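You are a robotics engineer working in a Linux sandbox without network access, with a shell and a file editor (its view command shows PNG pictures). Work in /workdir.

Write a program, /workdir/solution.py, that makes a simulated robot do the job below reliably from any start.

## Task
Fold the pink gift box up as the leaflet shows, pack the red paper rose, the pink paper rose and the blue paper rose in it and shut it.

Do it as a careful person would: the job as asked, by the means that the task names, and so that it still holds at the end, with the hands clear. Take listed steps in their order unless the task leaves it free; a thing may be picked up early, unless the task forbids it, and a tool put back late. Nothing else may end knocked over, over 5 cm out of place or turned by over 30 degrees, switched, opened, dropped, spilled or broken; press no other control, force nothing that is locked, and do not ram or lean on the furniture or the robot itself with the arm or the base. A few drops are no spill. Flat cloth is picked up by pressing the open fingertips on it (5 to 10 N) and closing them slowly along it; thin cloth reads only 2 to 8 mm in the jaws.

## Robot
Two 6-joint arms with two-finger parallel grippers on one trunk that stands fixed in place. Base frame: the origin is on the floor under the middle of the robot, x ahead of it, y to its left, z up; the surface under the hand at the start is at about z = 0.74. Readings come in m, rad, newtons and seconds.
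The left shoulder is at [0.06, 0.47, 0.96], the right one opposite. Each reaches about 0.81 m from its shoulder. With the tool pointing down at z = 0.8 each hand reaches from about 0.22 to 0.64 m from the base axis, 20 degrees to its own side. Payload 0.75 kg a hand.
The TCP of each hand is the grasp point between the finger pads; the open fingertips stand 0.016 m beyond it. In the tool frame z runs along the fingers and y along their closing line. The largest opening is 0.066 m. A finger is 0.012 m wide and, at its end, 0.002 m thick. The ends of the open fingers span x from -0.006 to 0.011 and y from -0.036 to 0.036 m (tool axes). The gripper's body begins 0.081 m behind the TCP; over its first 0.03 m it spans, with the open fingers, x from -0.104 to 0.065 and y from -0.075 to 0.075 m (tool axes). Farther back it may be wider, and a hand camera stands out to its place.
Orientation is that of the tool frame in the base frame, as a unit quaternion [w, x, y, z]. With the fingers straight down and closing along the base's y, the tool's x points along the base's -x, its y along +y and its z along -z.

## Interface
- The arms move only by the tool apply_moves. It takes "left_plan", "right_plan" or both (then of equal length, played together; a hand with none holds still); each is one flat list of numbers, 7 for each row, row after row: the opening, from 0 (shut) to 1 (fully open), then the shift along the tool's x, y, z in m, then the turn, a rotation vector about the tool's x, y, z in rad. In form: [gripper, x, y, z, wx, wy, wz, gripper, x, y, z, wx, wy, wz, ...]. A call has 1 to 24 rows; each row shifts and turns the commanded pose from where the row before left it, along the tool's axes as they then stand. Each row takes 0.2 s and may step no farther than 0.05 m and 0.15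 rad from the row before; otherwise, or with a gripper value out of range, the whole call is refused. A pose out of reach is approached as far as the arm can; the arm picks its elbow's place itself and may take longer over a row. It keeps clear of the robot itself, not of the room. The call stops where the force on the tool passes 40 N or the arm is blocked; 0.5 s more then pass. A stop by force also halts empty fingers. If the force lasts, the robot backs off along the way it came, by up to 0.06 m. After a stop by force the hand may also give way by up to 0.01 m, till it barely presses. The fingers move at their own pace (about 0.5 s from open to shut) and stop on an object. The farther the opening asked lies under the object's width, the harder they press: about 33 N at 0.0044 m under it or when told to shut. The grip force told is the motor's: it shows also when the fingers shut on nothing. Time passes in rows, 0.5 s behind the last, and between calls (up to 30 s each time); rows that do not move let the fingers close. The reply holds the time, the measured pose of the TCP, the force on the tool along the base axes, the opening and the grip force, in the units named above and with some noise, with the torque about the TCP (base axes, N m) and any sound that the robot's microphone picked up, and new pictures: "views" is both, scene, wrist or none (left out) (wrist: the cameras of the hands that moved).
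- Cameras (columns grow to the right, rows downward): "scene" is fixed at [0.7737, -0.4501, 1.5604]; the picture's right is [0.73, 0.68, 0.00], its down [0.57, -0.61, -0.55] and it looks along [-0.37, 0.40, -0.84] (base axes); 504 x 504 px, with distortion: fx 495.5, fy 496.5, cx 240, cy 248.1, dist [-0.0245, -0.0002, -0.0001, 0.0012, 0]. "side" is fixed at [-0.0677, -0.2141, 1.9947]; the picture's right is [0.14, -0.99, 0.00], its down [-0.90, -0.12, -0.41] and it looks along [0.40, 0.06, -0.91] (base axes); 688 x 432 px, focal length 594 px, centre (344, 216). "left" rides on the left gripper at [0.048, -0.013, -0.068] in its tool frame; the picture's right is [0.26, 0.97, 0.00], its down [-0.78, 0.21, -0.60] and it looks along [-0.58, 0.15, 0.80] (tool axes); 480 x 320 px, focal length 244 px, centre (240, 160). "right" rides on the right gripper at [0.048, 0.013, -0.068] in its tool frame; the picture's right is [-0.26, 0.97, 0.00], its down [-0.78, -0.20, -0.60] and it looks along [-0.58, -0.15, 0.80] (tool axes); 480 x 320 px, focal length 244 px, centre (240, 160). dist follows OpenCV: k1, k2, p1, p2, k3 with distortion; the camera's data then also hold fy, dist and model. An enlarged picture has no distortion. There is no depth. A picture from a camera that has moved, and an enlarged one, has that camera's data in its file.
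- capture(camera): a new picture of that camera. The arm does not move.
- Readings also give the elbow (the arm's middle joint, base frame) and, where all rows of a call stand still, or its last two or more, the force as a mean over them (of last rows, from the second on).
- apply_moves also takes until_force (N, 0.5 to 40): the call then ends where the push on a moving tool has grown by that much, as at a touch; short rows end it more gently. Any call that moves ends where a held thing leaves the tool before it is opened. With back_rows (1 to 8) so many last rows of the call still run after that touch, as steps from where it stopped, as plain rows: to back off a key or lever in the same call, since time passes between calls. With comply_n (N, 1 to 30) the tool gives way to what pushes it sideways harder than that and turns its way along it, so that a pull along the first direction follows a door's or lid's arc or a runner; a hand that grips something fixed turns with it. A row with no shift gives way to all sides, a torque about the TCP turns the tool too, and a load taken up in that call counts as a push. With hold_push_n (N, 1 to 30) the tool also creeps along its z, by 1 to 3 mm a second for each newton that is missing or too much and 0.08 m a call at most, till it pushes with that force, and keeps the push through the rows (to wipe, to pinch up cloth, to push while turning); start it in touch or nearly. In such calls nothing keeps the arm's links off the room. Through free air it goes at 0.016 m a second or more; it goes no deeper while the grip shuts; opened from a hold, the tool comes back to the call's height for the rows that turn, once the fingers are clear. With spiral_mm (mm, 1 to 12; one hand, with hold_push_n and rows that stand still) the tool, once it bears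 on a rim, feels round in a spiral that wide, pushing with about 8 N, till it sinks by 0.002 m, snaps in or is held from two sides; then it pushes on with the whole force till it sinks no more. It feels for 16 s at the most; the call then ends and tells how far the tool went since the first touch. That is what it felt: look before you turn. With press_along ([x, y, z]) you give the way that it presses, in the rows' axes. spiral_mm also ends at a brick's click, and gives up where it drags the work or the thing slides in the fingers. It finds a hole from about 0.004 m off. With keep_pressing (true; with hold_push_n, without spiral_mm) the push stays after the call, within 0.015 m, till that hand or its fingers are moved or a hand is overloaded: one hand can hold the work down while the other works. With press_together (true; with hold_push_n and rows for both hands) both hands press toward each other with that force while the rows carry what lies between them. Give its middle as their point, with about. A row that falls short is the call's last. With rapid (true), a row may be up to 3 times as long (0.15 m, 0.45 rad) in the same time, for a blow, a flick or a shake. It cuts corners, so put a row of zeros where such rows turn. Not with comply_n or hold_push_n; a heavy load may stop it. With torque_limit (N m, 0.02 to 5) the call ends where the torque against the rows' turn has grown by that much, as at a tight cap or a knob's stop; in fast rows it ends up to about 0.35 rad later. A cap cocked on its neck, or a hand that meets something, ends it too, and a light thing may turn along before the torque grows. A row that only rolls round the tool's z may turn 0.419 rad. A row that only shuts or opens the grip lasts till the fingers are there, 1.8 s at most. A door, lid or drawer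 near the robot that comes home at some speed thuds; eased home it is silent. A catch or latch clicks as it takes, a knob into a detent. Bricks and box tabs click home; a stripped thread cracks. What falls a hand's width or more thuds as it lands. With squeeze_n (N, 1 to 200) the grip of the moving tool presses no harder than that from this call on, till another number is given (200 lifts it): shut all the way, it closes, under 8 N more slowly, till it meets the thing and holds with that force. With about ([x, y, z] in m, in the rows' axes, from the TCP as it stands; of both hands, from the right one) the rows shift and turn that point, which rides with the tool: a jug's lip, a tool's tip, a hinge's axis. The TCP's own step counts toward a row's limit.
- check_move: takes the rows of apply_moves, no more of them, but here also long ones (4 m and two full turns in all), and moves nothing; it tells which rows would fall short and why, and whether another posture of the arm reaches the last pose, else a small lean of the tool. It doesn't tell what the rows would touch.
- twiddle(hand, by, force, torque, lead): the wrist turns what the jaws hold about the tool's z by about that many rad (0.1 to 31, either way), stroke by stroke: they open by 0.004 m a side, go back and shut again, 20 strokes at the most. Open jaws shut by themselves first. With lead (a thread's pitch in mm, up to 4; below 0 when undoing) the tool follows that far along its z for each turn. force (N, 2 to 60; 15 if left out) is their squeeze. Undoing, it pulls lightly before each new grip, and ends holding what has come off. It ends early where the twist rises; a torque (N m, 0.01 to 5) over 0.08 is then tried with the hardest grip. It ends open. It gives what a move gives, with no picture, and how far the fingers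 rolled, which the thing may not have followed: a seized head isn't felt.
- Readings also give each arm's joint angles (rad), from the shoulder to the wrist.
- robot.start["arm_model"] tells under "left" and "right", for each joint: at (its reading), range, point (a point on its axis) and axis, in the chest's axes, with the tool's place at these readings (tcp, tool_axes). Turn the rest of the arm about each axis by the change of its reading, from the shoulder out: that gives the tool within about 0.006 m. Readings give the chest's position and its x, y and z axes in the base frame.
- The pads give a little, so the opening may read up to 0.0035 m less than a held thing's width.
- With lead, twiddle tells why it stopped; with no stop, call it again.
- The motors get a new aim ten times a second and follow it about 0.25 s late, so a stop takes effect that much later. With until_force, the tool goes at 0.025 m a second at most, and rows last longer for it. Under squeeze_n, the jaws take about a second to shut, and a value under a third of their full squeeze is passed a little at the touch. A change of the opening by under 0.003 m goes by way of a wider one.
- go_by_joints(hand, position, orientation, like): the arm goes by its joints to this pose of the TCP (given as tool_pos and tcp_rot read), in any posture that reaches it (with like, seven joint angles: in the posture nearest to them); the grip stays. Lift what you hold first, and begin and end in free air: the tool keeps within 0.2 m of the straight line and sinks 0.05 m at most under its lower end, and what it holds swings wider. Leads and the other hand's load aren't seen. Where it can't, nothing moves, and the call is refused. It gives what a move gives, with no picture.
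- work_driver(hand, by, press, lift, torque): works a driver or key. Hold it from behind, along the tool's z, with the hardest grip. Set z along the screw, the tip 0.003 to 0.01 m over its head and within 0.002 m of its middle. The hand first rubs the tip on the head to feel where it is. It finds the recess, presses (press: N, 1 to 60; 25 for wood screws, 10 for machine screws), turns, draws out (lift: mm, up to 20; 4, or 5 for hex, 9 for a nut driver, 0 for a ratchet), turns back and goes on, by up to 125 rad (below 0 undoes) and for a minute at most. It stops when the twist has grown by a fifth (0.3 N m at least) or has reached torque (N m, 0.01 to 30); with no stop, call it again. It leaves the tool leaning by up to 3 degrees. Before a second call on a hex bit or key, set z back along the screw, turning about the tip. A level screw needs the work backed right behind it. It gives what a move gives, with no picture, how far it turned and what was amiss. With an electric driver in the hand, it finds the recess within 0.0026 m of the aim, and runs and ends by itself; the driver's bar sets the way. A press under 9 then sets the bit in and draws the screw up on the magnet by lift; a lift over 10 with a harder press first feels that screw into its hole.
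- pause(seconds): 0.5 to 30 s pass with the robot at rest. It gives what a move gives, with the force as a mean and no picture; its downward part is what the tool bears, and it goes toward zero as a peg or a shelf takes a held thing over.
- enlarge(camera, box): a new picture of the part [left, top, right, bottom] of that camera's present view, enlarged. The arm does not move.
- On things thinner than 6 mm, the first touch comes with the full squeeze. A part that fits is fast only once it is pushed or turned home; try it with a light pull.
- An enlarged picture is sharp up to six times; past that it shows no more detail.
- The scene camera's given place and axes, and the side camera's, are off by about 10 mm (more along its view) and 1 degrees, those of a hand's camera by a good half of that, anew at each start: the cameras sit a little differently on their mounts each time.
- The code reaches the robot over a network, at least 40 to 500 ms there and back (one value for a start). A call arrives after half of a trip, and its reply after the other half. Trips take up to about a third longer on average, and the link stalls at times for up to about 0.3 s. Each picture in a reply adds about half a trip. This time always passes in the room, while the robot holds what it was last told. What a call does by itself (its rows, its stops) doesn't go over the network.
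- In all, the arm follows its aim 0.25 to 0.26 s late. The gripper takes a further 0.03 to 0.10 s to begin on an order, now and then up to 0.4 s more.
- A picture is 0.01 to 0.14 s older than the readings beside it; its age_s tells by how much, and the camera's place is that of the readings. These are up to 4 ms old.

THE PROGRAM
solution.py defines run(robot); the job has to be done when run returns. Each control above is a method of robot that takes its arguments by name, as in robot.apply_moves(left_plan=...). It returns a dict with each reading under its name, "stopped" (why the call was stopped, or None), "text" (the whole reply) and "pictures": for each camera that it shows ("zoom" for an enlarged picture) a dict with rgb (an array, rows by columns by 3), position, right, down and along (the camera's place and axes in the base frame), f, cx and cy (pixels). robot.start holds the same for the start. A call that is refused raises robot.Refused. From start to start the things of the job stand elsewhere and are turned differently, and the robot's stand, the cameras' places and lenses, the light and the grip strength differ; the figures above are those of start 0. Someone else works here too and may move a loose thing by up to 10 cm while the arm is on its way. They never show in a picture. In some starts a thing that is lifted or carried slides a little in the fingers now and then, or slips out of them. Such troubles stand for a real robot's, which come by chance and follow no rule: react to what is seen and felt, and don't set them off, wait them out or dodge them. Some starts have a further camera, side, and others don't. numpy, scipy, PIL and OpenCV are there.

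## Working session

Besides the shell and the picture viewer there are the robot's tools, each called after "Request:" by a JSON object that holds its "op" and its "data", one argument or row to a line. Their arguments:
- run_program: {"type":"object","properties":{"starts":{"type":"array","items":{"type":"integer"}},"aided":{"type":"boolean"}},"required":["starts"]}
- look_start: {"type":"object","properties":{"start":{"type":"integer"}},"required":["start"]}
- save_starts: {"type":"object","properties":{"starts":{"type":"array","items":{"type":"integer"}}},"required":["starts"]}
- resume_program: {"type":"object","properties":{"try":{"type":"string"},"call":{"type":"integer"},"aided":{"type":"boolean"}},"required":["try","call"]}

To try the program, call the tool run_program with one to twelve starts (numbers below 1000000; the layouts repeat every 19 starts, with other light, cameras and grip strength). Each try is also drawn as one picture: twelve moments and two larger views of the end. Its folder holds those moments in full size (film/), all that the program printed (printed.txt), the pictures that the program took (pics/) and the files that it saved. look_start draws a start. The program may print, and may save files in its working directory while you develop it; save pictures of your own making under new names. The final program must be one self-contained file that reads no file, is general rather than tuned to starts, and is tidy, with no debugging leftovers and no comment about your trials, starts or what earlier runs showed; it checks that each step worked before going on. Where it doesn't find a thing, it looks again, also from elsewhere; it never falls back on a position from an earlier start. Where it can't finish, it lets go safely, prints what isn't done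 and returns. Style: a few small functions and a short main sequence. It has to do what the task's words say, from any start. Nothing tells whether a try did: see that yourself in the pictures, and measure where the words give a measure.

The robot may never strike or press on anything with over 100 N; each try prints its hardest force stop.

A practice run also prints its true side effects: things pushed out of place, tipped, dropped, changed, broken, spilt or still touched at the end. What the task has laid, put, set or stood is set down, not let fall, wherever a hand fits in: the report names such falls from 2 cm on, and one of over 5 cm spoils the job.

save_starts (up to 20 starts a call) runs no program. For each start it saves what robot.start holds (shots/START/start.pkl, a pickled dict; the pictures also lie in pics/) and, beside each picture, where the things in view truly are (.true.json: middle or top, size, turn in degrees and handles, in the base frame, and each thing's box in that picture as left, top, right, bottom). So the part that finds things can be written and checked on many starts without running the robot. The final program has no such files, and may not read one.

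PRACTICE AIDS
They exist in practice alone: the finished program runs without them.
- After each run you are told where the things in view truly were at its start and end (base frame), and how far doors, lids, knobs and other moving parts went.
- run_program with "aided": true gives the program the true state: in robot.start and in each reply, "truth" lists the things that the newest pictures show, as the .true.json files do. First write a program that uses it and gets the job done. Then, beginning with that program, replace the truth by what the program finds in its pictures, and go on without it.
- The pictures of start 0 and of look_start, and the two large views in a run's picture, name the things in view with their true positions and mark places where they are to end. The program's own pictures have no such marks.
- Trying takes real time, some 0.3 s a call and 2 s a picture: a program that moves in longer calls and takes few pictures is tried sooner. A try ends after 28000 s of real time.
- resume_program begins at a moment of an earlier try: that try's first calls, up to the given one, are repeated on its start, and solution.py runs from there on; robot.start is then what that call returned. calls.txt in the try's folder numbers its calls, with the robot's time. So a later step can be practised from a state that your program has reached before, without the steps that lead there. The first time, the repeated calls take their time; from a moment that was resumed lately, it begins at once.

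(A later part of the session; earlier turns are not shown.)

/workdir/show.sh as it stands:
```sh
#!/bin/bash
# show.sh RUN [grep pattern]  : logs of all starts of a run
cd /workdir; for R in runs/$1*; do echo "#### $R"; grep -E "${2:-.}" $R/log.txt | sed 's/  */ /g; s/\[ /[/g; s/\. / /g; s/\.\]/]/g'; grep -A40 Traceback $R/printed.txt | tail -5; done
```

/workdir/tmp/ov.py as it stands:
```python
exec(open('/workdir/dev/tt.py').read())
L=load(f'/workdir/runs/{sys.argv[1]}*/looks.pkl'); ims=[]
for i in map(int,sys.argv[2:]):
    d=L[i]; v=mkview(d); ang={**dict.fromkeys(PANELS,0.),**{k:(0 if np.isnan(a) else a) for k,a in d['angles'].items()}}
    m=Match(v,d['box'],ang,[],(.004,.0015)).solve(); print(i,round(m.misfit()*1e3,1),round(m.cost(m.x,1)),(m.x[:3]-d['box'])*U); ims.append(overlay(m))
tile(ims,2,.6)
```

Request:
{"op": "run_program", "data": {
  "starts": [1,4,10,15,17,5],
  "aided": true
}}

```text
start 1: the program ran to its end; ended at 366 s after 239 calls; force stops 1, the hardest at 40 N; side effects: none; picture: runs/067_start1/film.png
truly, at the start (base frame, m): pink gift box middle [0.354, -0.061, 0.741], turned 171.0 degrees; paper rose middle [0.533, 0.154, 0.753], turned -14.0 degrees; pink gift box inside top [0.354, -0.063, 0.743], turned 171.0 degrees; paper rose middle [0.345, 0.172, 0.754], turned 61.0 degrees; paper rose middle [0.631, 0.075, 0.754], turned 99.0 degrees; glue applicator middle [0.52, 0.275, 0.804], turned -90.0 degrees; fringed pompom middle [0.39, 0.3, 0.751], turned 90.0 degrees; pink gift box inner wall middle [0.378, 0.084, 0.741], turned to 0.0 degrees (shut 90.0, open 0.0); pink gift box wall top middle [0.374, 0.06, 0.741], turned to 0.0 degrees (shut 90.0, open 0.0); pink gift box back wall middle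 [0.338, -0.158, 0.741], turned to -0.0 degrees (shut 90.0, open 0.0); pink gift box right back ear middle [0.247, -0.143, 0.741], turned to 0.0 degrees (shut 90.0, open 0.0); pink gift box front wall middle [0.37, 0.036, 0.741], turned to -0.0 degrees (shut 90.0, open 0.0); pink gift box right front ear middle [0.278, 0.052, 0.741], turned to -0.0 degrees (shut 90.0, open 0.0); pink gift box right side middle [0.262, -0.047, 0.741], turned to -0.0 degrees (shut 90.0, open 0.0); pink gift box left back ear middle [0.43, -0.173, 0.741], turned to 0.0 degrees (shut 90.0, open 0.0); pink gift box lid middle [0.324, -0.25, 0.741], turned to 0.0 degrees (shut 90.0, open 0.0)
truly, at the end (base frame, m): pink gift box middle [0.349, -0.081, 0.742], turned 174.0 degrees; paper rose middle [0.533, 0.154, 0.753], turned -14.0 degrees; pink gift box inside top [0.348, -0.083, 0.743], turned 174.0 degrees; paper rose middle [0.341, 0.196, 0.754], turned 61.0 degrees; paper rose middle [0.631, 0.075, 0.754], turned 99.0 degrees; pink gift box left side middle [0.439, -0.091, 0.752], turned to 28.7 degrees (shut 90.0, open 0.0); pink gift box left front ear middle [0.449, 0.009, 0.752], turned to 0.3 degrees (shut 90.0, open 0.0); pink gift box left back ear middle [0.428, -0.188, 0.752], turned to 0.2 degrees (shut 90.0, open 0.0); pink gift box front wall middle [0.359, 0.016, 0.742], turned to 0.6 degrees (shut 90.0, open 0.0); pink gift box back wall middle [0.338, -0.179, 0.742], turned to -0.0 degrees (shut 90.0, open 0.0); pink gift box wall top middle [0.361, 0.041, 0.742], turned to -0.0 degrees (shut 90.0, open 0.0); pink gift box inner wall middle [0.364, 0.065, 0.742], turned to -0.0 degrees (shut 90.0, open 0.0); pink gift box right side middle [0.256, -0.072, 0.742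], turned to 0.5 degrees (shut 90.0, open 0.0); pink gift box left lid wing middle [0.411, -0.283, 0.742], turned to 0.0 degrees (shut 90.0, open 0.0); pink gift box right front ear middle [0.267, 0.028, 0.742], turned to 0.4 degrees (shut 90.0, open 0.0); pink gift box right back ear middle [0.246, -0.169, 0.742], turned to 0.3 degrees (shut 90.0, open 0.0)
truly, parts that move: pink gift box inner wall turns from 90 (shut) to 0 (open) degrees: 0 at the start, 0 to 0 on the way, -0 at the end; pink gift box wall top turns from 90 (shut) to 0 (open) degrees: 0 at the start, 0 to 0 on the way, -0 at the end; pink gift box back wall turns from 90 (shut) to 0 (open) degrees: -0 at the start, -0 to 0.5 on the way, -0 at the end; pink gift box right back ear turns from 90 (shut) to 0 (open) degrees: 0 at the start, 0 to 0.4 on the way, 0.3 at the end; pink gift box front wall turns from 90 (shut) to 0 (open) degrees: -0 at the start, -0 to 0.9 on the way, 0.6 at the end; pink gift box right front ear turns from 90 (shut) to 0 (open) degrees: -0 at the start, -0 to 0.4 on the way, 0.4 at the end; pink gift box right side turns from 90 (shut) to 0 (open) degrees: -0 at the start, -0 to 0.5 on the way, 0.5 at the end; pink gift box left back ear turns from 90 (shut) to 0 (open) degrees: 0 at the start, 0 to 0.3 on the way, 0.2 at the end

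start 4: the program ran to its end; ended at 430 s after 284 calls; force stops 0; side effects: none; picture: runs/067_start4/film.png
truly, at the start (base frame, m): pink gift box middle [0.349, -0.161, 0.741], turned 141.0 degrees; paper rose middle [0.321, 0.098, 0.753], turned 72.0 degrees; pink gift box inside top [0.348, -0.162, 0.743], turned 141.0 degrees; paper rose middle [0.493, 0.058, 0.754], turned -173.0 degrees; paper rose middle [0.535, -0.016, 0.754], turned -56.0 degrees; glue applicator middle [0.42, 0.175, 0.804], turned -90.0 degrees; pink gift box right front ear middle [0.34, -0.024, 0.741], turned to -0.0 degrees (shut 90.0, open 0.0); pink gift box left side middle [0.422, -0.219, 0.741], turned to -0.0 degrees (shut 90.0, open 0.0); fringed pompom middle [0.29, 0.2, 0.751], turned 90.0 degrees; pink gift box back wall middle [0.288, -0.237, 0.741], turned to -0.0 degrees (shut 90.0, open 0.0); pink gift box front wall middle [0.411, -0.084, 0.741], turned to -0.0 degrees (shut 90.0, open 0.0); pink gift box left back ear middle [0.36, -0.295, 0.741], turned to 0.0 degrees (shut 90.0, open 0.0); pink gift box left front ear middle [0.485, -0.141, 0.741], turned to -0.0 degrees (shut 90.0, open 0.0); pink gift box right side middle [0.277, -0.102, 0.741], turned to 0.0 degrees (shut 90.0, open 0.0); pink gift box inner wall middle [0.442, -0.046, 0.741], turned to 0.0 degrees (shut 90.0, open 0.0); pink gift box wall top middle [0.427, -0.065, 0.741], turned to 0.0 degrees (shut 90.0, open 0.0)
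truly, at the end (base frame, m): pink gift box middle [0.363, -0.101, 0.742], turned 154.0 degrees; paper rose middle [0.523, 0.104, 0.753], turned 168.0 degrees; pink gift box inside top [0.362, -0.103, 0.743], turned 154.0 degrees; paper rose middle [0.447, 0.236, 0.754], turned -138.0 degrees; paper rose middle [0.564, 0.045, 0.754], turned -20.0 degrees; pink gift box left side middle [0.445, -0.14, 0.752], turned to 28.7 degrees (shut 90.0, open 0.0); pink gift box left front ear middle [0.488, -0.05, 0.752], turned to 0.0 degrees (shut 90.0, open 0.0); pink gift box left back ear middle [0.402, -0.228, 0.752], turned to 0.4 degrees (shut 90.0, open 0.0); pink gift box front wall middle [0.405, -0.013, 0.742], turned to 0.4 degrees (shut 90.0, open 0.0); pink gift box back wall middle [0.32, -0.19, 0.742], turned to -0.0 degrees (shut 90.0, open 0.0); pink gift box wall top middle [0.416, 0.01, 0.742], turned to -0.0 degrees (shut 90.0, open 0.0); pink gift box inner wall middle [0.427, 0.032, 0.742], turned to -0.0 degrees (shut 90.0, open 0.0); pink gift box right side middle [0.279, -0.061, 0.742], turned to 0.5 degrees (shut 90.0, open 0.0); pink gift box left lid wing middle [0.354, -0.312, 0.742], turned to 0.1 degrees (shut 90.0, open 0.0); pink gift box right front ear middle [0.323, 0.029, 0.742], turned to 0.2 degrees (shut 90.0, open 0.0); pink gift box right back ear middle [0.237, -0.149, 0.742], turned to 0.1 degrees (shut 90.0, open 0.0)
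truly, parts that move: pink gift box right front ear turns from 90 (shut) to 0 (open) degrees: -0 at the start, -0 to 0.2 on the way, 0.2 at the end; pink gift box left side turns from 90 (shut) to 0 (open) degrees: -0 at the start, -0 to 55.1 on the way, 28.7 at the end; pink gift box back wall turns from 90 (shut) to 0 (open) degrees: -0 at the start, -0 to 0.2 on the way, -0 at the end; pink gift box front wall turns from 90 (shut) to 0 (open) degrees: -0 at the start, -0 to 0.4 on the way, 0.4 at the end; pink gift box left back ear turns from 90 (shut) to 0 (open) degrees: 0 at the start, 0 to 0.4 on the way, 0.4 at the end; pink gift box left front ear turns from 90 (shut) to 0 (open) degrees: -0 at the start, -0 to -0 on the way, 0 at the end; pink gift box right side turns from 90 (shut) to 0 (open) degrees: 0 at the start, 0 to 0.5 on the way, 0.5 at the end; pink gift box inner wall turns from 90 (shut) to 0 (open) degrees: 0 at the start, 0 to 0 on the way, -0 at the end

start 10: the program ran to its end; ended at 382 s after 251 calls; force stops 1, the hardest at 40 N; side effects: none; picture: runs/067_start10/film.png
truly, at the start (base frame, m): pink gift box middle [0.441, -0.213, 0.741], turned 169.0 degrees; paper rose middle [0.362, 0.158, 0.753], turned -142.0 degrees; pink gift box inside top [0.44, -0.214, 0.743], turned 169.0 degrees; paper rose middle [0.389, -0.002, 0.754], turned 136.0 degrees; paper rose middle [0.534, 0.107, 0.754], turned -138.0 degrees; pink gift box right side middle [0.349, -0.194, 0.741], turned to 0.0 degrees (shut 90.0, open 0.0); pink gift box right front ear middle [0.369, -0.096, 0.741], turned to -0.0 degrees (shut 90.0, open 0.0); pink gift box front wall middle [0.46, -0.116, 0.741], turned to -0.0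 degrees (shut 90.0, open 0.0); pink gift box right back ear middle [0.33, -0.29, 0.741], turned to 0.0 degrees (shut 90.0, open 0.0); glue applicator middle [0.47, 0.225, 0.804], turned -90.0 degrees; pink gift box wall top middle [0.465, -0.092, 0.741], turned to 0.0 degrees (shut 90.0, open 0.0); pink gift box back wall middle [0.421, -0.309, 0.741], turned to -0.0 degrees (shut 90.0, open 0.0); pink gift box inner wall middle [0.47, -0.068, 0.741], turned to 0.0 degrees (shut 90.0, open 0.0); pink gift box left side middle [0.532, -0.231, 0.741], turned to 0.0 degrees (shut 90.0, open 0.0); pink gift box left front ear middle [0.552, -0.133, 0.741], turned to -0.0 degrees (shut 90.0, open 0.0); fringed pompom middle [0.34, 0.25, 0.751], turned 90.0 degrees
truly, at the end (base frame, m): pink gift box middle [0.349, -0.094, 0.741], turned 179.0 degrees; paper rose middle [0.458, 0.138, 0.753], turned -47.0 degrees; pink gift box inside top [0.349, -0.096, 0.743], turned 179.0 degrees; paper rose middle [0.396, 0.198, 0.754], turned -176.0 degrees; paper rose middle [0.534, 0.107, 0.754], turned -138.0 degrees; pink gift box left side middle [0.439, -0.095, 0.752], turned to 29.9 degrees (shut 90.0, open 0.0); pink gift box left front ear middle [0.44, 0.005, 0.752], turned to 0.0 degrees (shut 90.0, open 0.0); pink gift box left back ear middle [0.438, -0.192, 0.752], turned to 0.4 degrees (shut 90.0, open 0.0); pink gift box front wall middle [0.35, 0.004, 0.742], turned to 0.6 degrees (shut 90.0, open 0.0); pink gift box back wall middle [0.348, -0.192, 0.742], turned to 0.1 degrees (shut 90.0, open 0.0); pink gift box wall top middle [0.35, 0.029, 0.742], turned to -0.0 degrees (shut 90.0, open 0.0); pink gift box inner wall middle [0.351, 0.054, 0.742], turned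 to -0.0 degrees (shut 90.0, open 0.0); pink gift box right side middle [0.256, -0.093, 0.742], turned to 0.6 degrees (shut 90.0, open 0.0); pink gift box right front ear middle [0.257, 0.007, 0.742], turned to 0.5 degrees (shut 90.0, open 0.0); pink gift box right back ear middle [0.255, -0.19, 0.742], turned to 0.5 degrees (shut 90.0, open 0.0); pink gift box left lid wing middle [0.43, -0.289, 0.742], turned to 0.1 degrees (shut 90.0, open 0.0)
truly, parts that move: pink gift box right side turns from 90 (shut) to 0 (open) degrees: 0 at the start, 0 to 0.7 on the way, 0.6 at the end; pink gift box right front ear turns from 90 (shut) to 0 (open) degrees: -0 at the start, -0 to 0.5 on the way, 0.5 at the end; pink gift box front wall turns from 90 (shut) to 0 (open) degrees: -0 at the start, -0 to 0.6 on the way, 0.6 at the end; pink gift box right back ear turns from 90 (shut) to 0 (open) degrees: 0 at the start, 0 to 0.6 on the way, 0.5 at the end; pink gift box wall top turns from 90 (shut) to 0 (open) degrees: 0 at the start, 0 to 0 on the way, -0 at the end; pink gift box back wall turns from 90 (shut) to 0 (open) degrees: -0 at the start, -0 to 0.2 on the way, 0.1 at the end; pink gift box inner wall turns from 90 (shut) to 0 (open) degrees: 0 at the start, 0 to 0 on the way, -0 at the end; pink gift box left side turns from 90 (shut) to 0 (open) degrees: 0 at the start, 0 to 56.9 on the way, 29.9 at the end

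start 15: the program ran to its end; ended at 431 s after 243 calls; force stops 0; side effects: none; picture: runs/067_start15/film.png
truly, at the start (base frame, m): pink gift box middle [0.322, -0.097, 0.741], turned -179.0 degrees; paper rose middle [0.531, -0.081, 0.753], turned 178.0 degrees; pink gift box inside top [0.322, -0.098, 0.743], turned -179.0 degrees; paper rose middle [0.415, 0.125, 0.754], turned -132.0 degrees; paper rose middle [0.499, 0.091, 0.754], turned 45.0 degrees; pink gift box inner wall middle [0.319, 0.051, 0.741], turned to 0.0 degrees (shut 90.0, open 0.0); pink gift box wall top middle [0.319, 0.026, 0.741], turned to 0.0 degrees (shut 90.0, open 0.0); glue applicator middle [0.47, 0.275, 0.804], turned -90.0 degrees; pink gift box back wall middle [0.324, -0.195, 0.741], turned to -0.0 degrees (shut 90.0, open 0.0); pink gift box front wall middle [0.32, 0.002, 0.741], turned to -0.0 degrees (shut 90.0, open 0.0); pink gift box left front ear middle [0.413, 0.006, 0.741], turned to -0.0 degrees (shut 90.0, open 0.0); pink gift box right back ear middle [0.231, -0.196, 0.741], turned to 0.0 degrees (shut 90.0, open 0.0); pink gift box right side middle [0.229, -0.099, 0.741], turned to 0.0 degrees (shut 90.0, open 0.0); pink gift box left back ear middle [0.417, -0.192, 0.741], turned to 0.0 degrees (shut 90.0, open 0.0); pink gift box left side middle [0.415, -0.095, 0.741], turned to 0.0 degrees (shut 90.0, open 0.0); pink gift box right front ear middle [0.227, 0.002, 0.741], turned to -0.0 degrees (shut 90.0, open 0.0)
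truly, at the end (base frame, m): pink gift box middle [0.359, -0.089, 0.742], turned 179.0 degrees; paper rose middle [0.531, -0.081, 0.753], turned 178.0 degrees; pink gift box inside top [0.359, -0.09, 0.743], turned 179.0 degrees; paper rose middle [0.449, 0.166, 0.754], turned -132.0 degrees; paper rose middle [0.499, 0.091, 0.754], turned 45.0 degrees; pink gift box left side middle [0.45, -0.091, 0.752], turned to 30.4 degrees (shut 90.0, open 0.0); pink gift box left front ear middle [0.452, 0.01, 0.752], turned to 0.0 degrees (shut 90.0, open 0.0); pink gift box left back ear middle [0.447, -0.188, 0.752], turned to 0.4 degrees (shut 90.0, open 0.0); pink gift box front wall middle [0.362, 0.01, 0.742], turned to 0.3 degrees (shut 90.0, open 0.0); pink gift box back wall middle [0.357, -0.187, 0.741], turned to -0.0 degrees (shut 90.0, open 0.0); pink gift box wall top middle [0.362, 0.035, 0.742], turned to -0.0 degrees (shut 90.0, open 0.0); pink gift box inner wall middle [0.363, 0.059, 0.742], turned to -0.0 degrees (shut 90.0, open 0.0); pink gift box right side middle [0.266, -0.087, 0.742], turned to 0.6 degrees (shut 90.0, open 0.0); pink gift box left lid wing middle [0.438, -0.284, 0.742], turned to 0.1 degrees (shut 90.0, open 0.0); pink gift box right front ear middle [0.269, 0.014, 0.742], turned to -0.0 degrees (shut 90.0, open 0.0); pink gift box right back ear middle [0.264, -0.184, 0.742], turned to 0.3 degrees (shut 90.0, open 0.0)
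truly, parts that move: pink gift box inner wall turns from 90 (shut) to 0 (open) degrees: 0 at the start, 0 to 0 on the way, -0 at the end; pink gift box wall top turns from 90 (shut) to 0 (open) degrees: 0 at the start, 0 to 0 on the way, -0 at the end; pink gift box back wall turns from 90 (shut) to 0 (open) degrees: -0 at the start, -0 to 0.2 on the way, -0 at the end; pink gift box front wall turns from 90 (shut) to 0 (open) degrees: -0 at the start, -0 to 0.4 on the way, 0.3 at the end; pink gift box left front ear turns from 90 (shut) to 0 (open) degrees: -0 at the start, -0 to -0 on the way, 0 at the end; pink gift box right back ear turns from 90 (shut) to 0 (open) degrees: 0 at the start, 0 to 0.3 on the way, 0.3 at the end; pink gift box right side turns from 90 (shut) to 0 (open) degrees: 0 at the start, 0 to 0.6 on the way, 0.6 at the end; pink gift box left back ear turns from 90 (shut) to 0 (open) degrees: 0 at the start, 0 to 0.5 on the way, 0.4 at the end

start 17: the program ran to its end; ended at 103 s after 51 calls; force stops 0; side effects: none; picture: runs/067_start17/film.png
truly, at the start (base frame, m): pink gift box middle [0.417, -0.24, 0.741], turned -154.0 degrees; paper rose middle [0.431, -0.021, 0.753], turned -141.0 degrees; pink gift box inside top [0.418, -0.241, 0.743], turned -154.0 degrees; paper rose middle [0.515, -0.011, 0.754], turned 148.0 degrees; paper rose middle [0.403, 0.092, 0.754], turned 16.0 degrees; glue applicator middle [0.47, 0.175, 0.804], turned -90.0 degrees; pink gift box front wall middle [0.375, -0.151, 0.741], turned to -0.0 degrees (shut 90.0, open 0.0); pink gift box right front ear middle [0.29, -0.189, 0.741], turned to -0.0 degrees (shut 90.0, open 0.0); pink gift box right side middle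 [0.333, -0.28, 0.741], turned to 0.0 degrees (shut 90.0, open 0.0); pink gift box wall top middle [0.364, -0.129, 0.741], turned to 0.0 degrees (shut 90.0, open 0.0); pink gift box inner wall middle [0.353, -0.107, 0.741], turned to 0.0 degrees (shut 90.0, open 0.0); fringed pompom middle [0.34, 0.2, 0.751], turned 90.0 degrees; pink gift box left front ear middle [0.458, -0.109, 0.741], turned to -0.0 degrees (shut 90.0, open 0.0); pink gift box left side middle [0.501, -0.199, 0.741], turned to 0.0 degrees (shut 90.0, open 0.0); pink gift box back wall middle [0.46, -0.328, 0.741], turned to -0.0 degrees (shut 90.0, open 0.0); pink gift box right back ear middle [0.376, -0.368, 0.741], turned to 0.0 degrees (shut 90.0, open 0.0)
truly, at the end (base frame, m): pink gift box middle [0.417, -0.24, 0.741], turned -154.0 degrees; paper rose middle [0.431, -0.021, 0.753], turned -141.0 degrees; pink gift box inside top [0.418, -0.241, 0.743], turned -154.0 degrees; paper rose middle [0.515, -0.011, 0.754], turned 148.0 degrees; paper rose middle [0.403, 0.092, 0.754], turned 16.0 degrees; fringed pompom middle [0.34, 0.2, 0.751], turned 90.0 degrees; pink gift box right back ear middle [0.376, -0.368, 0.741], turned to 0.0 degrees (shut 90.0, open 0.0); glue applicator middle [0.47, 0.175, 0.804], turned -90.0 degrees; pink gift box right lid wing middle [0.426, -0.451, 0.741], turned to 0.0 degrees (shut 90.0, open 0.0); dotted tin lid middle [0.425, 0.325, 0.752], turned -90.0 degrees; pink gift box right side middle [0.333, -0.28, 0.741], turned to 0.0 degrees (shut 90.0, open 0.0); pink gift box back wall middle [0.46, -0.328, 0.741], turned to -0.0 degrees (shut 90.0, open 0.0); pink gift box lid middle [0.5, -0.412, 0.741], turned to 0.0 degrees (shut 90.0, open 0.0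); pink gift box right front ear middle [0.29, -0.189, 0.741], turned to -0.0 degrees (shut 90.0, open 0.0); loop petal middle [0.499, 0.45, 0.751], turned 5.0 degrees; pink gift box lid flap middle [0.538, -0.492, 0.741], turned to 0.0 degrees (shut 90.0, open 0.0)
truly, parts that move: pink gift box front wall turns from 90 (shut) to 0 (open) degrees: -0 at the start, -0 to -0 on the way, -0 at the end; pink gift box right front ear turns from 90 (shut) to 0 (open) degrees: -0 at the start, -0 to -0 on the way, -0 at the end; pink gift box right side turns from 90 (shut) to 0 (open) degrees: 0 at the start, 0 to 0 on the way, 0 at the end; pink gift box wall top turns from 90 (shut) to 0 (open) degrees: 0 at the start, 0 to 0 on the way, 0 at the end; pink gift box inner wall turns from 90 (shut) to 0 (open) degrees: 0 at the start, 0 to 0 on the way, 0 at the end; pink gift box left front ear turns from 90 (shut) to 0 (open) degrees: -0 at the start, -0 to -0 on the way, -0 at the end; pink gift box left side turns from 90 (shut) to 0 (open) degrees: 0 at the start, 0 to 0 on the way, 0 at the end; pink gift box back wall turns from 90 (shut) to 0 (open) degrees: -0 at the start, -0 to -0 on the way, -0 at the end

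start 5: the program ran to its end; ended at 359 s after 231 calls; force stops 0; side effects: none; picture: runs/067_start5/film.png
truly, at the start (base frame, m): pink gift box middle [0.256, -0.019, 0.741], turned 172.0 degrees; paper rose middle [0.459, 0.146, 0.753], turned 35.0 degrees; pink gift box inside top [0.256, -0.02, 0.743], turned 172.0 degrees; paper rose middle [0.299, 0.269, 0.754], turned -168.0 degrees; paper rose middle [0.455, 0.272, 0.754], turned 84.0 degrees; glue applicator middle [0.42, 0.375, 0.804], turned -90.0 degrees; fringed pompom middle [0.29, 0.4, 0.751], turned 90.0 degrees; dotted tin lid middle [0.375, 0.525, 0.752], turned -90.0 degrees; pink gift box front wall middle [0.27, 0.079, 0.741], turned to -0.0 degrees (shut 90.0, open 0.0); pink gift box left side middle [0.348, -0.031, 0.741], turned to -0.0 degrees (shut 90.0, open 0.0); pink gift box wall top middle [0.273, 0.103, 0.741], turned to 0.0 degrees (shut 90.0, open 0.0); pink gift box left front ear middle [0.362, 0.068, 0.741], turned to -0.0 degrees (shut 90.0, open 0.0); pink gift box inner wall middle [0.276, 0.128, 0.741], turned to 0.0 degrees (shut 90.0, open 0.0); pink gift box right side middle [0.164, -0.006, 0.741], turned to -0.0 degrees (shut 90.0, open 0.0); pink gift box right front ear middle [0.178, 0.094, 0.741], turned to -0.0 degrees (shut 90.0, open 0.0); pink gift box back wall middle [0.243, -0.116, 0.741], turned to -0.0 degrees (shut 90.0, open 0.0)
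truly, at the end (base frame, m): pink gift box middle [0.342, -0.093, 0.741], turned 175.0 degrees; paper rose middle [0.459, 0.146, 0.753], turned 35.0 degrees; pink gift box inside top [0.341, -0.094, 0.743], turned 175.0 degrees; paper rose middle [0.299, 0.269, 0.754], turned -168.0 degrees; paper rose middle [0.455, 0.272, 0.754], turned 84.0 degrees; pink gift box left side middle [0.432, -0.101, 0.752], turned to 29.0 degrees (shut 90.0, open 0.0); pink gift box left front ear middle [0.441, -0.001, 0.752], turned to 0.2 degrees (shut 90.0, open 0.0); pink gift box left back ear middle [0.422, -0.198, 0.752], turned to 0.3 degrees (shut 90.0, open 0.0); pink gift box front wall middle [0.351, 0.005, 0.742], turned to 0.9 degrees (shut 90.0, open 0.0); pink gift box back wall middle [0.332, -0.191, 0.741], turned to -0.0 degrees (shut 90.0, open 0.0); pink gift box wall top middle [0.353, 0.03, 0.742], turned to 0.1 degrees (shut 90.0, open 0.0); pink gift box inner wall middle [0.355, 0.054, 0.743], turned to -0.0 degrees (shut 90.0, open 0.0); pink gift box right side middle [0.249, -0.084, 0.742], turned to 0.6 degrees (shut 90.0, open 0.0); pink gift box left lid wing middle [0.406, -0.294, 0.742], turned to 0.1 degrees (shut 90.0, open 0.0); pink gift box right front ear middle [0.258, 0.016, 0.742], turned to 0.6 degrees (shut 90.0, open 0.0); pink gift box right back ear middle [0.24, -0.181, 0.742], turned to 0.4 degrees (shut 90.0, open 0.0)
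truly, parts that move: pink gift box front wall turns from 90 (shut) to 0 (open) degrees: -0 at the start, -0 to 1.1 on the way, 0.9 at the end; pink gift box left side turns from 90 (shut) to 0 (open) degrees: -0 at the start, -0 to 54.9 on the way, 29 at the end; pink gift box wall top turns from 90 (shut) to 0 (open) degrees: 0 at the start, 0 to 0.1 on the way, 0.1 at the end; pink gift box left front ear turns from 90 (shut) to 0 (open) degrees: -0 at the start, -0 to 0.2 on the way, 0.2 at the end; pink gift box inner wall turns from 90 (shut) to 0 (open) degrees: 0 at the start, 0 to 0 on the way, -0 at the end; pink gift box right side turns from 90 (shut) to 0 (open) degrees: -0 at the start, -0 to 0.6 on the way, 0.6 at the end; pink gift box right front ear turns from 90 (shut) to 0 (open) degrees: -0 at the start, -0 to 0.8 on the way, 0.6 at the end; pink gift box back wall turns from 90 (shut) to 0 (open) degrees: -0 at the start, -0 to 0.3 on the way, -0 at the end
```

```bash
cd /workdir; ./show.sh 067 "EXC|STOPPED|reach|REFUSED|calib|carry|FAILED" | cut -c1-260; cut -c1-130 runs/067_start5/verb.txt | sed 's/  */ /g' | tail -52
```

```text
#### runs/067_start1
[72] calib True 11111111111111 std 0.67 max 2.5 seed err [-8.5 -17 -0.4] err [4.1 -1.6 -0.1]
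[129] carry l pink True [349 170] [345 195] lean 12
[208] calib True 11111111111111 std 0.68 max 2.5 seed err [1.5 -1.5 0.1] err [3.1 -1.4 0.1]
 call 235 STOPPED stopped in row 1 (right hand): the force on the tool passed its limit at 40 N (the readings are from after the stop); the commanded pose is now the me
EXC TypeError("can't multiply sequence by non-int of type 'numpy.bool'") [('raise_panel', 1389)]
== [239] 366s FAILED | Fs=29 [349 -81 -6]
#### runs/067_start10
[56] calib True 1111111111 std 0.78 max 2.9 seed err [-18.4 -8.9 -3.3] err [7.5 -0.4 -0.4]
[115] carry l red True [369 155] [465 135] lean 12
[132] carry l pink True [396 -4] [405 195] lean 12
[220] calib True 11111111111111 std 0.70 max 2.8 seed err [8.2 -2.7 0.4] err [7.4 -0.1 0.7]
 call 251 STOPPED stopped in row 3 (right hand): the force on the tool passed its limit at 40 N (the readings are from after the stop); the commanded pose is now the me
EXC TypeError("can't multiply sequence by non-int of type 'numpy.bool'") [('raise_panel', 1389)]
== [251] 382s FAILED | Fs=30 [349 -94 -1]
#### runs/067_start15
[72] calib True 11111111111111 std 0.72 max 2.3 seed err [-3.5 -2.9 -1.3] err [0.2 0.2 0.1]
[130] carry l pink True [418 124] [450 165] lean 12
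[212] calib True 11111111111111 std 0.63 max 2.1 seed err [-1 -0.3 -0.5] err [0.2 -0 -0.6]
EXC TypeError("can't multiply sequence by non-int of type 'numpy.bool'") [('raise_panel', 1389)]
== [243] 431s FAILED | Fs=30 [359 -89 -1]
#### runs/067_start17
[51] calib False 111111111 std 0.18 max 0.6 seed err [5.1 -6.4 1.8] err [5.1 -6.4 1.8]
EXC Failed('the left arm does not reach [0.3 -0 1.1]') [('find', 1613), ('find_blank', 802), ('look', 381), ('hop', 352), ('reach', 213)]
== [51] 102s FAILED | [417 -240 26]
#### runs/067_start4
 call 46 ["right hand out of reach, approached as far as the arm can: row 10 (row 10: the arm would meet the robot's body; short by 0.005 m and 0.07 rad)"]
 call 47 REFUSED it found no way there; nothing moved
[66] calib True 111111111111 std 0.79 max 2.8 seed err [9.8 -18.7 2.2] err [4.1 2.1 0.1]
[123] carry l red True [325 98] [525 105] lean 12
[139] carry l pink True [498 59] [450 240] lean 12
[156] carry l blue True [540 -15] [570 45] lean 34
[236] calib True 11111111111111 std 0.80 max 2.8 seed err [3.8 1.7 -0.2] err [4.4 1.6 -0.3]
EXC TypeError("can't multiply sequence by non-int of type 'numpy.bool'") [('raise_panel', 1389)]
== [284] 430s FAILED | Fs=29 [363 -101 -26]
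#### runs/067_start5
[72] calib True 11111111111111 std 0.66 max 2.1 seed err [-9.5 -8.7 0.2] err [6.3 1.3 0.5]
[200] calib True 11111111111111 std 0.66 max 2.5 seed err [6.9 -0.6 0.9] err [7.3 1.2 0.7]
EXC TypeError("can't multiply sequence by non-int of type 'numpy.bool'") [('raise_panel', 1389)]
== [231] 359s FAILED | Fs=29 [342 -93 -5]
>[120] drag []
[121] r:[ 0.5 -3.9 226.4] m[ 0. -4. -1.] F[-2. -7. -2.] op65.8,0N | [256. -19. -8.]
[122] r:[ 2. 3.7 54.8] m[ 2. 4. -0.] F[0. 2. 3.] op65.8,0N | [256. -19. -8.]
[123] r:[-1.5 -0.2 9.3] m[-2. -0. 0.] F[1. 1. 2.] op65.8,0N | [256. -19. -8.]
[124] r:[111.3 -56.8 56.2] m[-2. -3. -4.] F[ 1. -0. -4.] op65.8,0N | [349. -77. -9.]
>[128] drag []
[129] r:[ -1. -2.8 220.5] m[-1. -3. -3.] F[-4. -7. -2.] op65.8,0N | [349. -77. -9.]
[130] r:[ 0.7 1.4 58.7] m[1. 1. 4.] F[0. 1. 2.] op65.8,0N | [349. -77. -9.]
[131] r:[-2.4 -0.5 7.1] m[-2. -0. -2.] F[-0. -0. 1.] op65.8,0N | [349. -77. -9.]
[132] r:[ 13.6 -11.2 55.1] m[ 1. -2. -5.] F[-0. 0. -3.] op65.8,0N | [359. -86. -6.]
>[204] fold_pass [90, 43, 0, 168, 33]
[205] r:[ 85.3 0.3 166.8] m[-1. 0. -4.] F[-6. -7. -2.] op65.8,0N | [359. -86. -6.]
[206] r:[88.8 1.4 52. ] m[3. 1. 1.] F[1. 1. 1.] op65.8,0N | [359. -86. -6.]
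[207] r:[84.5 -0.3 7.7] m[-2. -0. -0.] F[1. 0. 2.] op65.8,0N | [359. -86. -6.]
[208] r:[86.2 -0.5 0.8] m[ 0. -0. -0.] F[-5. -2. 22.] op65.9,0N | [359. -86. -6.]
[209] r:[85. -0.1 1.5] m[ 1. -0. 0.] F[ 3. 4. 22.] op59.3,7N | [362. -86. -6.]
[210] r:[84.9 -0.2 1.7] m[ 2. -0. 1.] F[ 5. 5. 22.] op58.7,12N | Fs=1 [362. -86. -6.]
[211] r:[85. -0.2 1.8] m[ 2. -0. 0.] F[ 5. 6. 23.] op58.7,12N | [362. -86. -6.]
[212] r:[85. -0.1 2.4] m[ 2. -0. 1.] F[ 7. 8. 22.] op58.7,12N | Fs=3 [362. -86. -6.]
[213] r:[84.9 -0.3 4. ] m[ 2. -0. 1.] F[ 6. 7. 24.] op59.1,12N | Fs=7 [362. -86. -6.]
[214] r:[84.8 0. 6.1] m[2. 0. 0.] F[ 6. 7. 23.] op58.6,11N | Fs=12 [362. -86. -6.]
[215] r:[84.2 -0.1 8.4] m[ 2. -0. 0.] F[ 8. 10. 23.] op58.1,10N | Fs=18 [362. -86. -6.]
[216] r:[82.4 -0.3 12.5] m[ 2. -0. 0.] F[ 9. 9. 22.] op56.9,12N | Fs=30 [361. -86. -6.]
[217] r:[78.1 -2.9 15.8] m[ 2. -3. -2.] F[ 7. 8. 22.] op47.2,0N | Fs=13 [356. -87. -5.]
[218] r:[86.5 -2.7 52.8] m[ 0. -3. 0.] F[-6. -8. 1.] op65.9,0N | [351. -90. -5.]
>[222] fold_pass [90, 43, 13, 168, 33]
[223] r:[ 82.6 -0.3 166.9] m[-2. -0. -1.] F[-7. -8. -1.] op65.9,0N | [351. -90. -5.]
[224] r:[86.5 1.6 54.5] m[2. 2. 3.] F[1. 1. 2.] op65.9,0N | [351. -90. -5.]
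[225] r:[83.4 -0.2 8. ] m[-1. -0. -1.] F[1. 1. 1.] op65.9,0N | [351. -90. -5.]
[226] r:[84. -0.6 2.1] m[-1. -1. 0.] F[-5. -7. 25.] op66.0,0N | [351. -90. -5.]
[227] r:[83.5 -0.4 2. ] m[ 1. -0. 0.] F[-2. -3. 24.] op62.9,13N | [352. -89. -5.]
[228] r:[83.5 -0.3 2.1] m[ 0. -0. 0.] F[-3. -4. 21.] op62.8,8N | [352. -89. -5.]
[229] r:[75.6 -2.1 16.9] m[ 2. -2. -1.] F[ 7. 7. 27.] op49.6,0N | Fs=55 fw=1 [346. -91. -5.]
[230] w r:[75.1 -2.3 17. ] m[ 1. -2. -1.] F[ 7. 7. 26.] op49.6,0N | [345. -91. -5.]
[231] r:[83.5 -2.5 51.5] m[-1. -2. -1.] F[-5. -7. 0.] op66.1,0N | Fs=29 [342. -93. -5.]
```

```bash
cd /workdir; cat > vb.sh <<'E'
#!/bin/bash
# vb.sh RUN from to : hand states
awk -v a=$2 -v b=$3 '{n=$1; gsub(/[^0-9]/,"",n); if (n+0>=a && n+0<=b) print}' /workdir/runs/$1/verb.txt | sed 's/  */ /g; s/\[ /[/g; s/\. / /g; s/\.\]/]/g; s/ \]/]/g; s/-0\([] ]\)/0\1/g'
E
chmod +x vb.sh; ./vb.sh 067_start1 228 240; ./vb.sh 067_start10 243 252; ./show.sh 067_start17; ./show.sh 067_start15 see; python3 tmp/ov.py 067_start17 0 1 2 3
```

```text
>[230] fold_pass [90, 43, 9, 168, 33]
[231] r:[84.3 -1.8 166.5] m[-1 -2 -1] F[-6 -8 -2] op65.6,0N | [351 -80 -6]
[232] r:[84.6 0.6 52.8] m[-1 1 1] F[0 1 2] op65.6,0N | [351 -80 -6]
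[233] r:[83 0.3 10.2] m[-2 0 1] F[1 1 2] op65.6,0N | [351 -80 -6]
[234] r:[86.6 -0.9 1.9] m[1 -1 0] F[-4 -2 24] op66.0,1N | [352 -79 -6]
[235] r:[85.9 -0.5 2.2] m[0 0 0] F[1 1 3] op59.0,2N | [353 -79 -6]
[236] r:[85.5 -1 1.9] m[4 -1 0] F[5 5 27] op58.2,9N | [353 -79 -6]
[237] r:[78.5 -0.7 17] m[4 -1 0] F[7 8 29] op51.8,6N | Fs=55 [353 -79 -6]
[238] w r:[78.2 -1 17.1] m[4 -1 0] F[7 7 26] op51.5,6N | [352 -79 -6]
[239] r:[85.2 -3.3 49.7] m[0 -3 -3] F[-5 -6 2] op66.0,0N | Fs=29 [349 -81 -6]
[243] r:[83.4 -1.2 167.9] m[-2 -1 -1] F[-8 -7 -2] op65.8,0N | [355 -91 0]
[244] r:[83.7 -0.6 54.1] m[-1 -1 2] F[1 1 2] op65.8,0N | [355 -91 0]
[245] r:[83.7 1.7 7] m[-1 2 -2] F[-2 -2 1] op65.8,0N | [355 -91 0]
[246] r:[86 0 2.2] m[1 0 0] F[-2 -2 20] op65.9,1N | [355 -91 0]
[247] r:[84.8 -0.1 2.3] m[2 0 0] F[6 6 20] op60.8,7N | [355 -91 0]
[248] r:[84.8 -0.1 2.4] m[2 0 1] F[6 6 22] op60.8,6N | [355 -91 0]
[249] r:[75.6 -2.2 17.5] m[1 -2 0] F[11 11 21] op51.7,3N | Fs=57 [352 -93 -1]
[250] w r:[74.9 -3 17.4] m[1 -3 0] F[9 9 22] op51.6,3N | [351 -93 -1]
[251] r:[77.3 -3.2 20.5] m[0 0 0] F[-1 -1 1] op58.9,0N | Fs=30 [349 -94 -1]
#### runs/067_start17
== [0] 0s find | [417 -240 26]
[51] calib False 111111111 std 0.18 max 0.6 seed err [5.1 -6.4 1.8] err [5.1 -6.4 1.8]
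EXC Failed('the left arm does not reach [0.3 -0 1.1]') [('find', 1613), ('find_blank', 802), ('look', 381), ('hop', 352), ('reach', 213)]
== [51] 102s FAILED | [417 -240 26]
#### runs/067_start15
[72] calib True 11111111111111 std 0.72 max 2.3 seed err [-3.5 -2.9 -1.3] err [0.2 0.2 0.1]
[141] see#27 r mf0.1 at [324 -97 1] err [1.7 0.2 -0.2] 
[149] see#28 r mf0.1 at [365 -85 -2] err [-1 -0.3 -0.5] 
[212] calib True 11111111111111 std 0.63 max 2.1 seed err [-1 -0.3 -0.5] err [0.2 -0 -0.6]
[216] see#43 r mf0.1 at [365 -86 -2] err [-0.9 -1 -0.6] Fs=-1/0
[234] see#44 r mf0.1 at [363 -86 -2] err [3.9 3.4 -0.6] Fs=10/12
0 39.7 747 [ 3.1 -4.1  2.5]
1 0.1 139 [-3.1 -2.4  0.6]
2 0.1 132 [-0.8 -0.7  2. ]
3 0.1 55 [-15.1   0.7   2.7]
```

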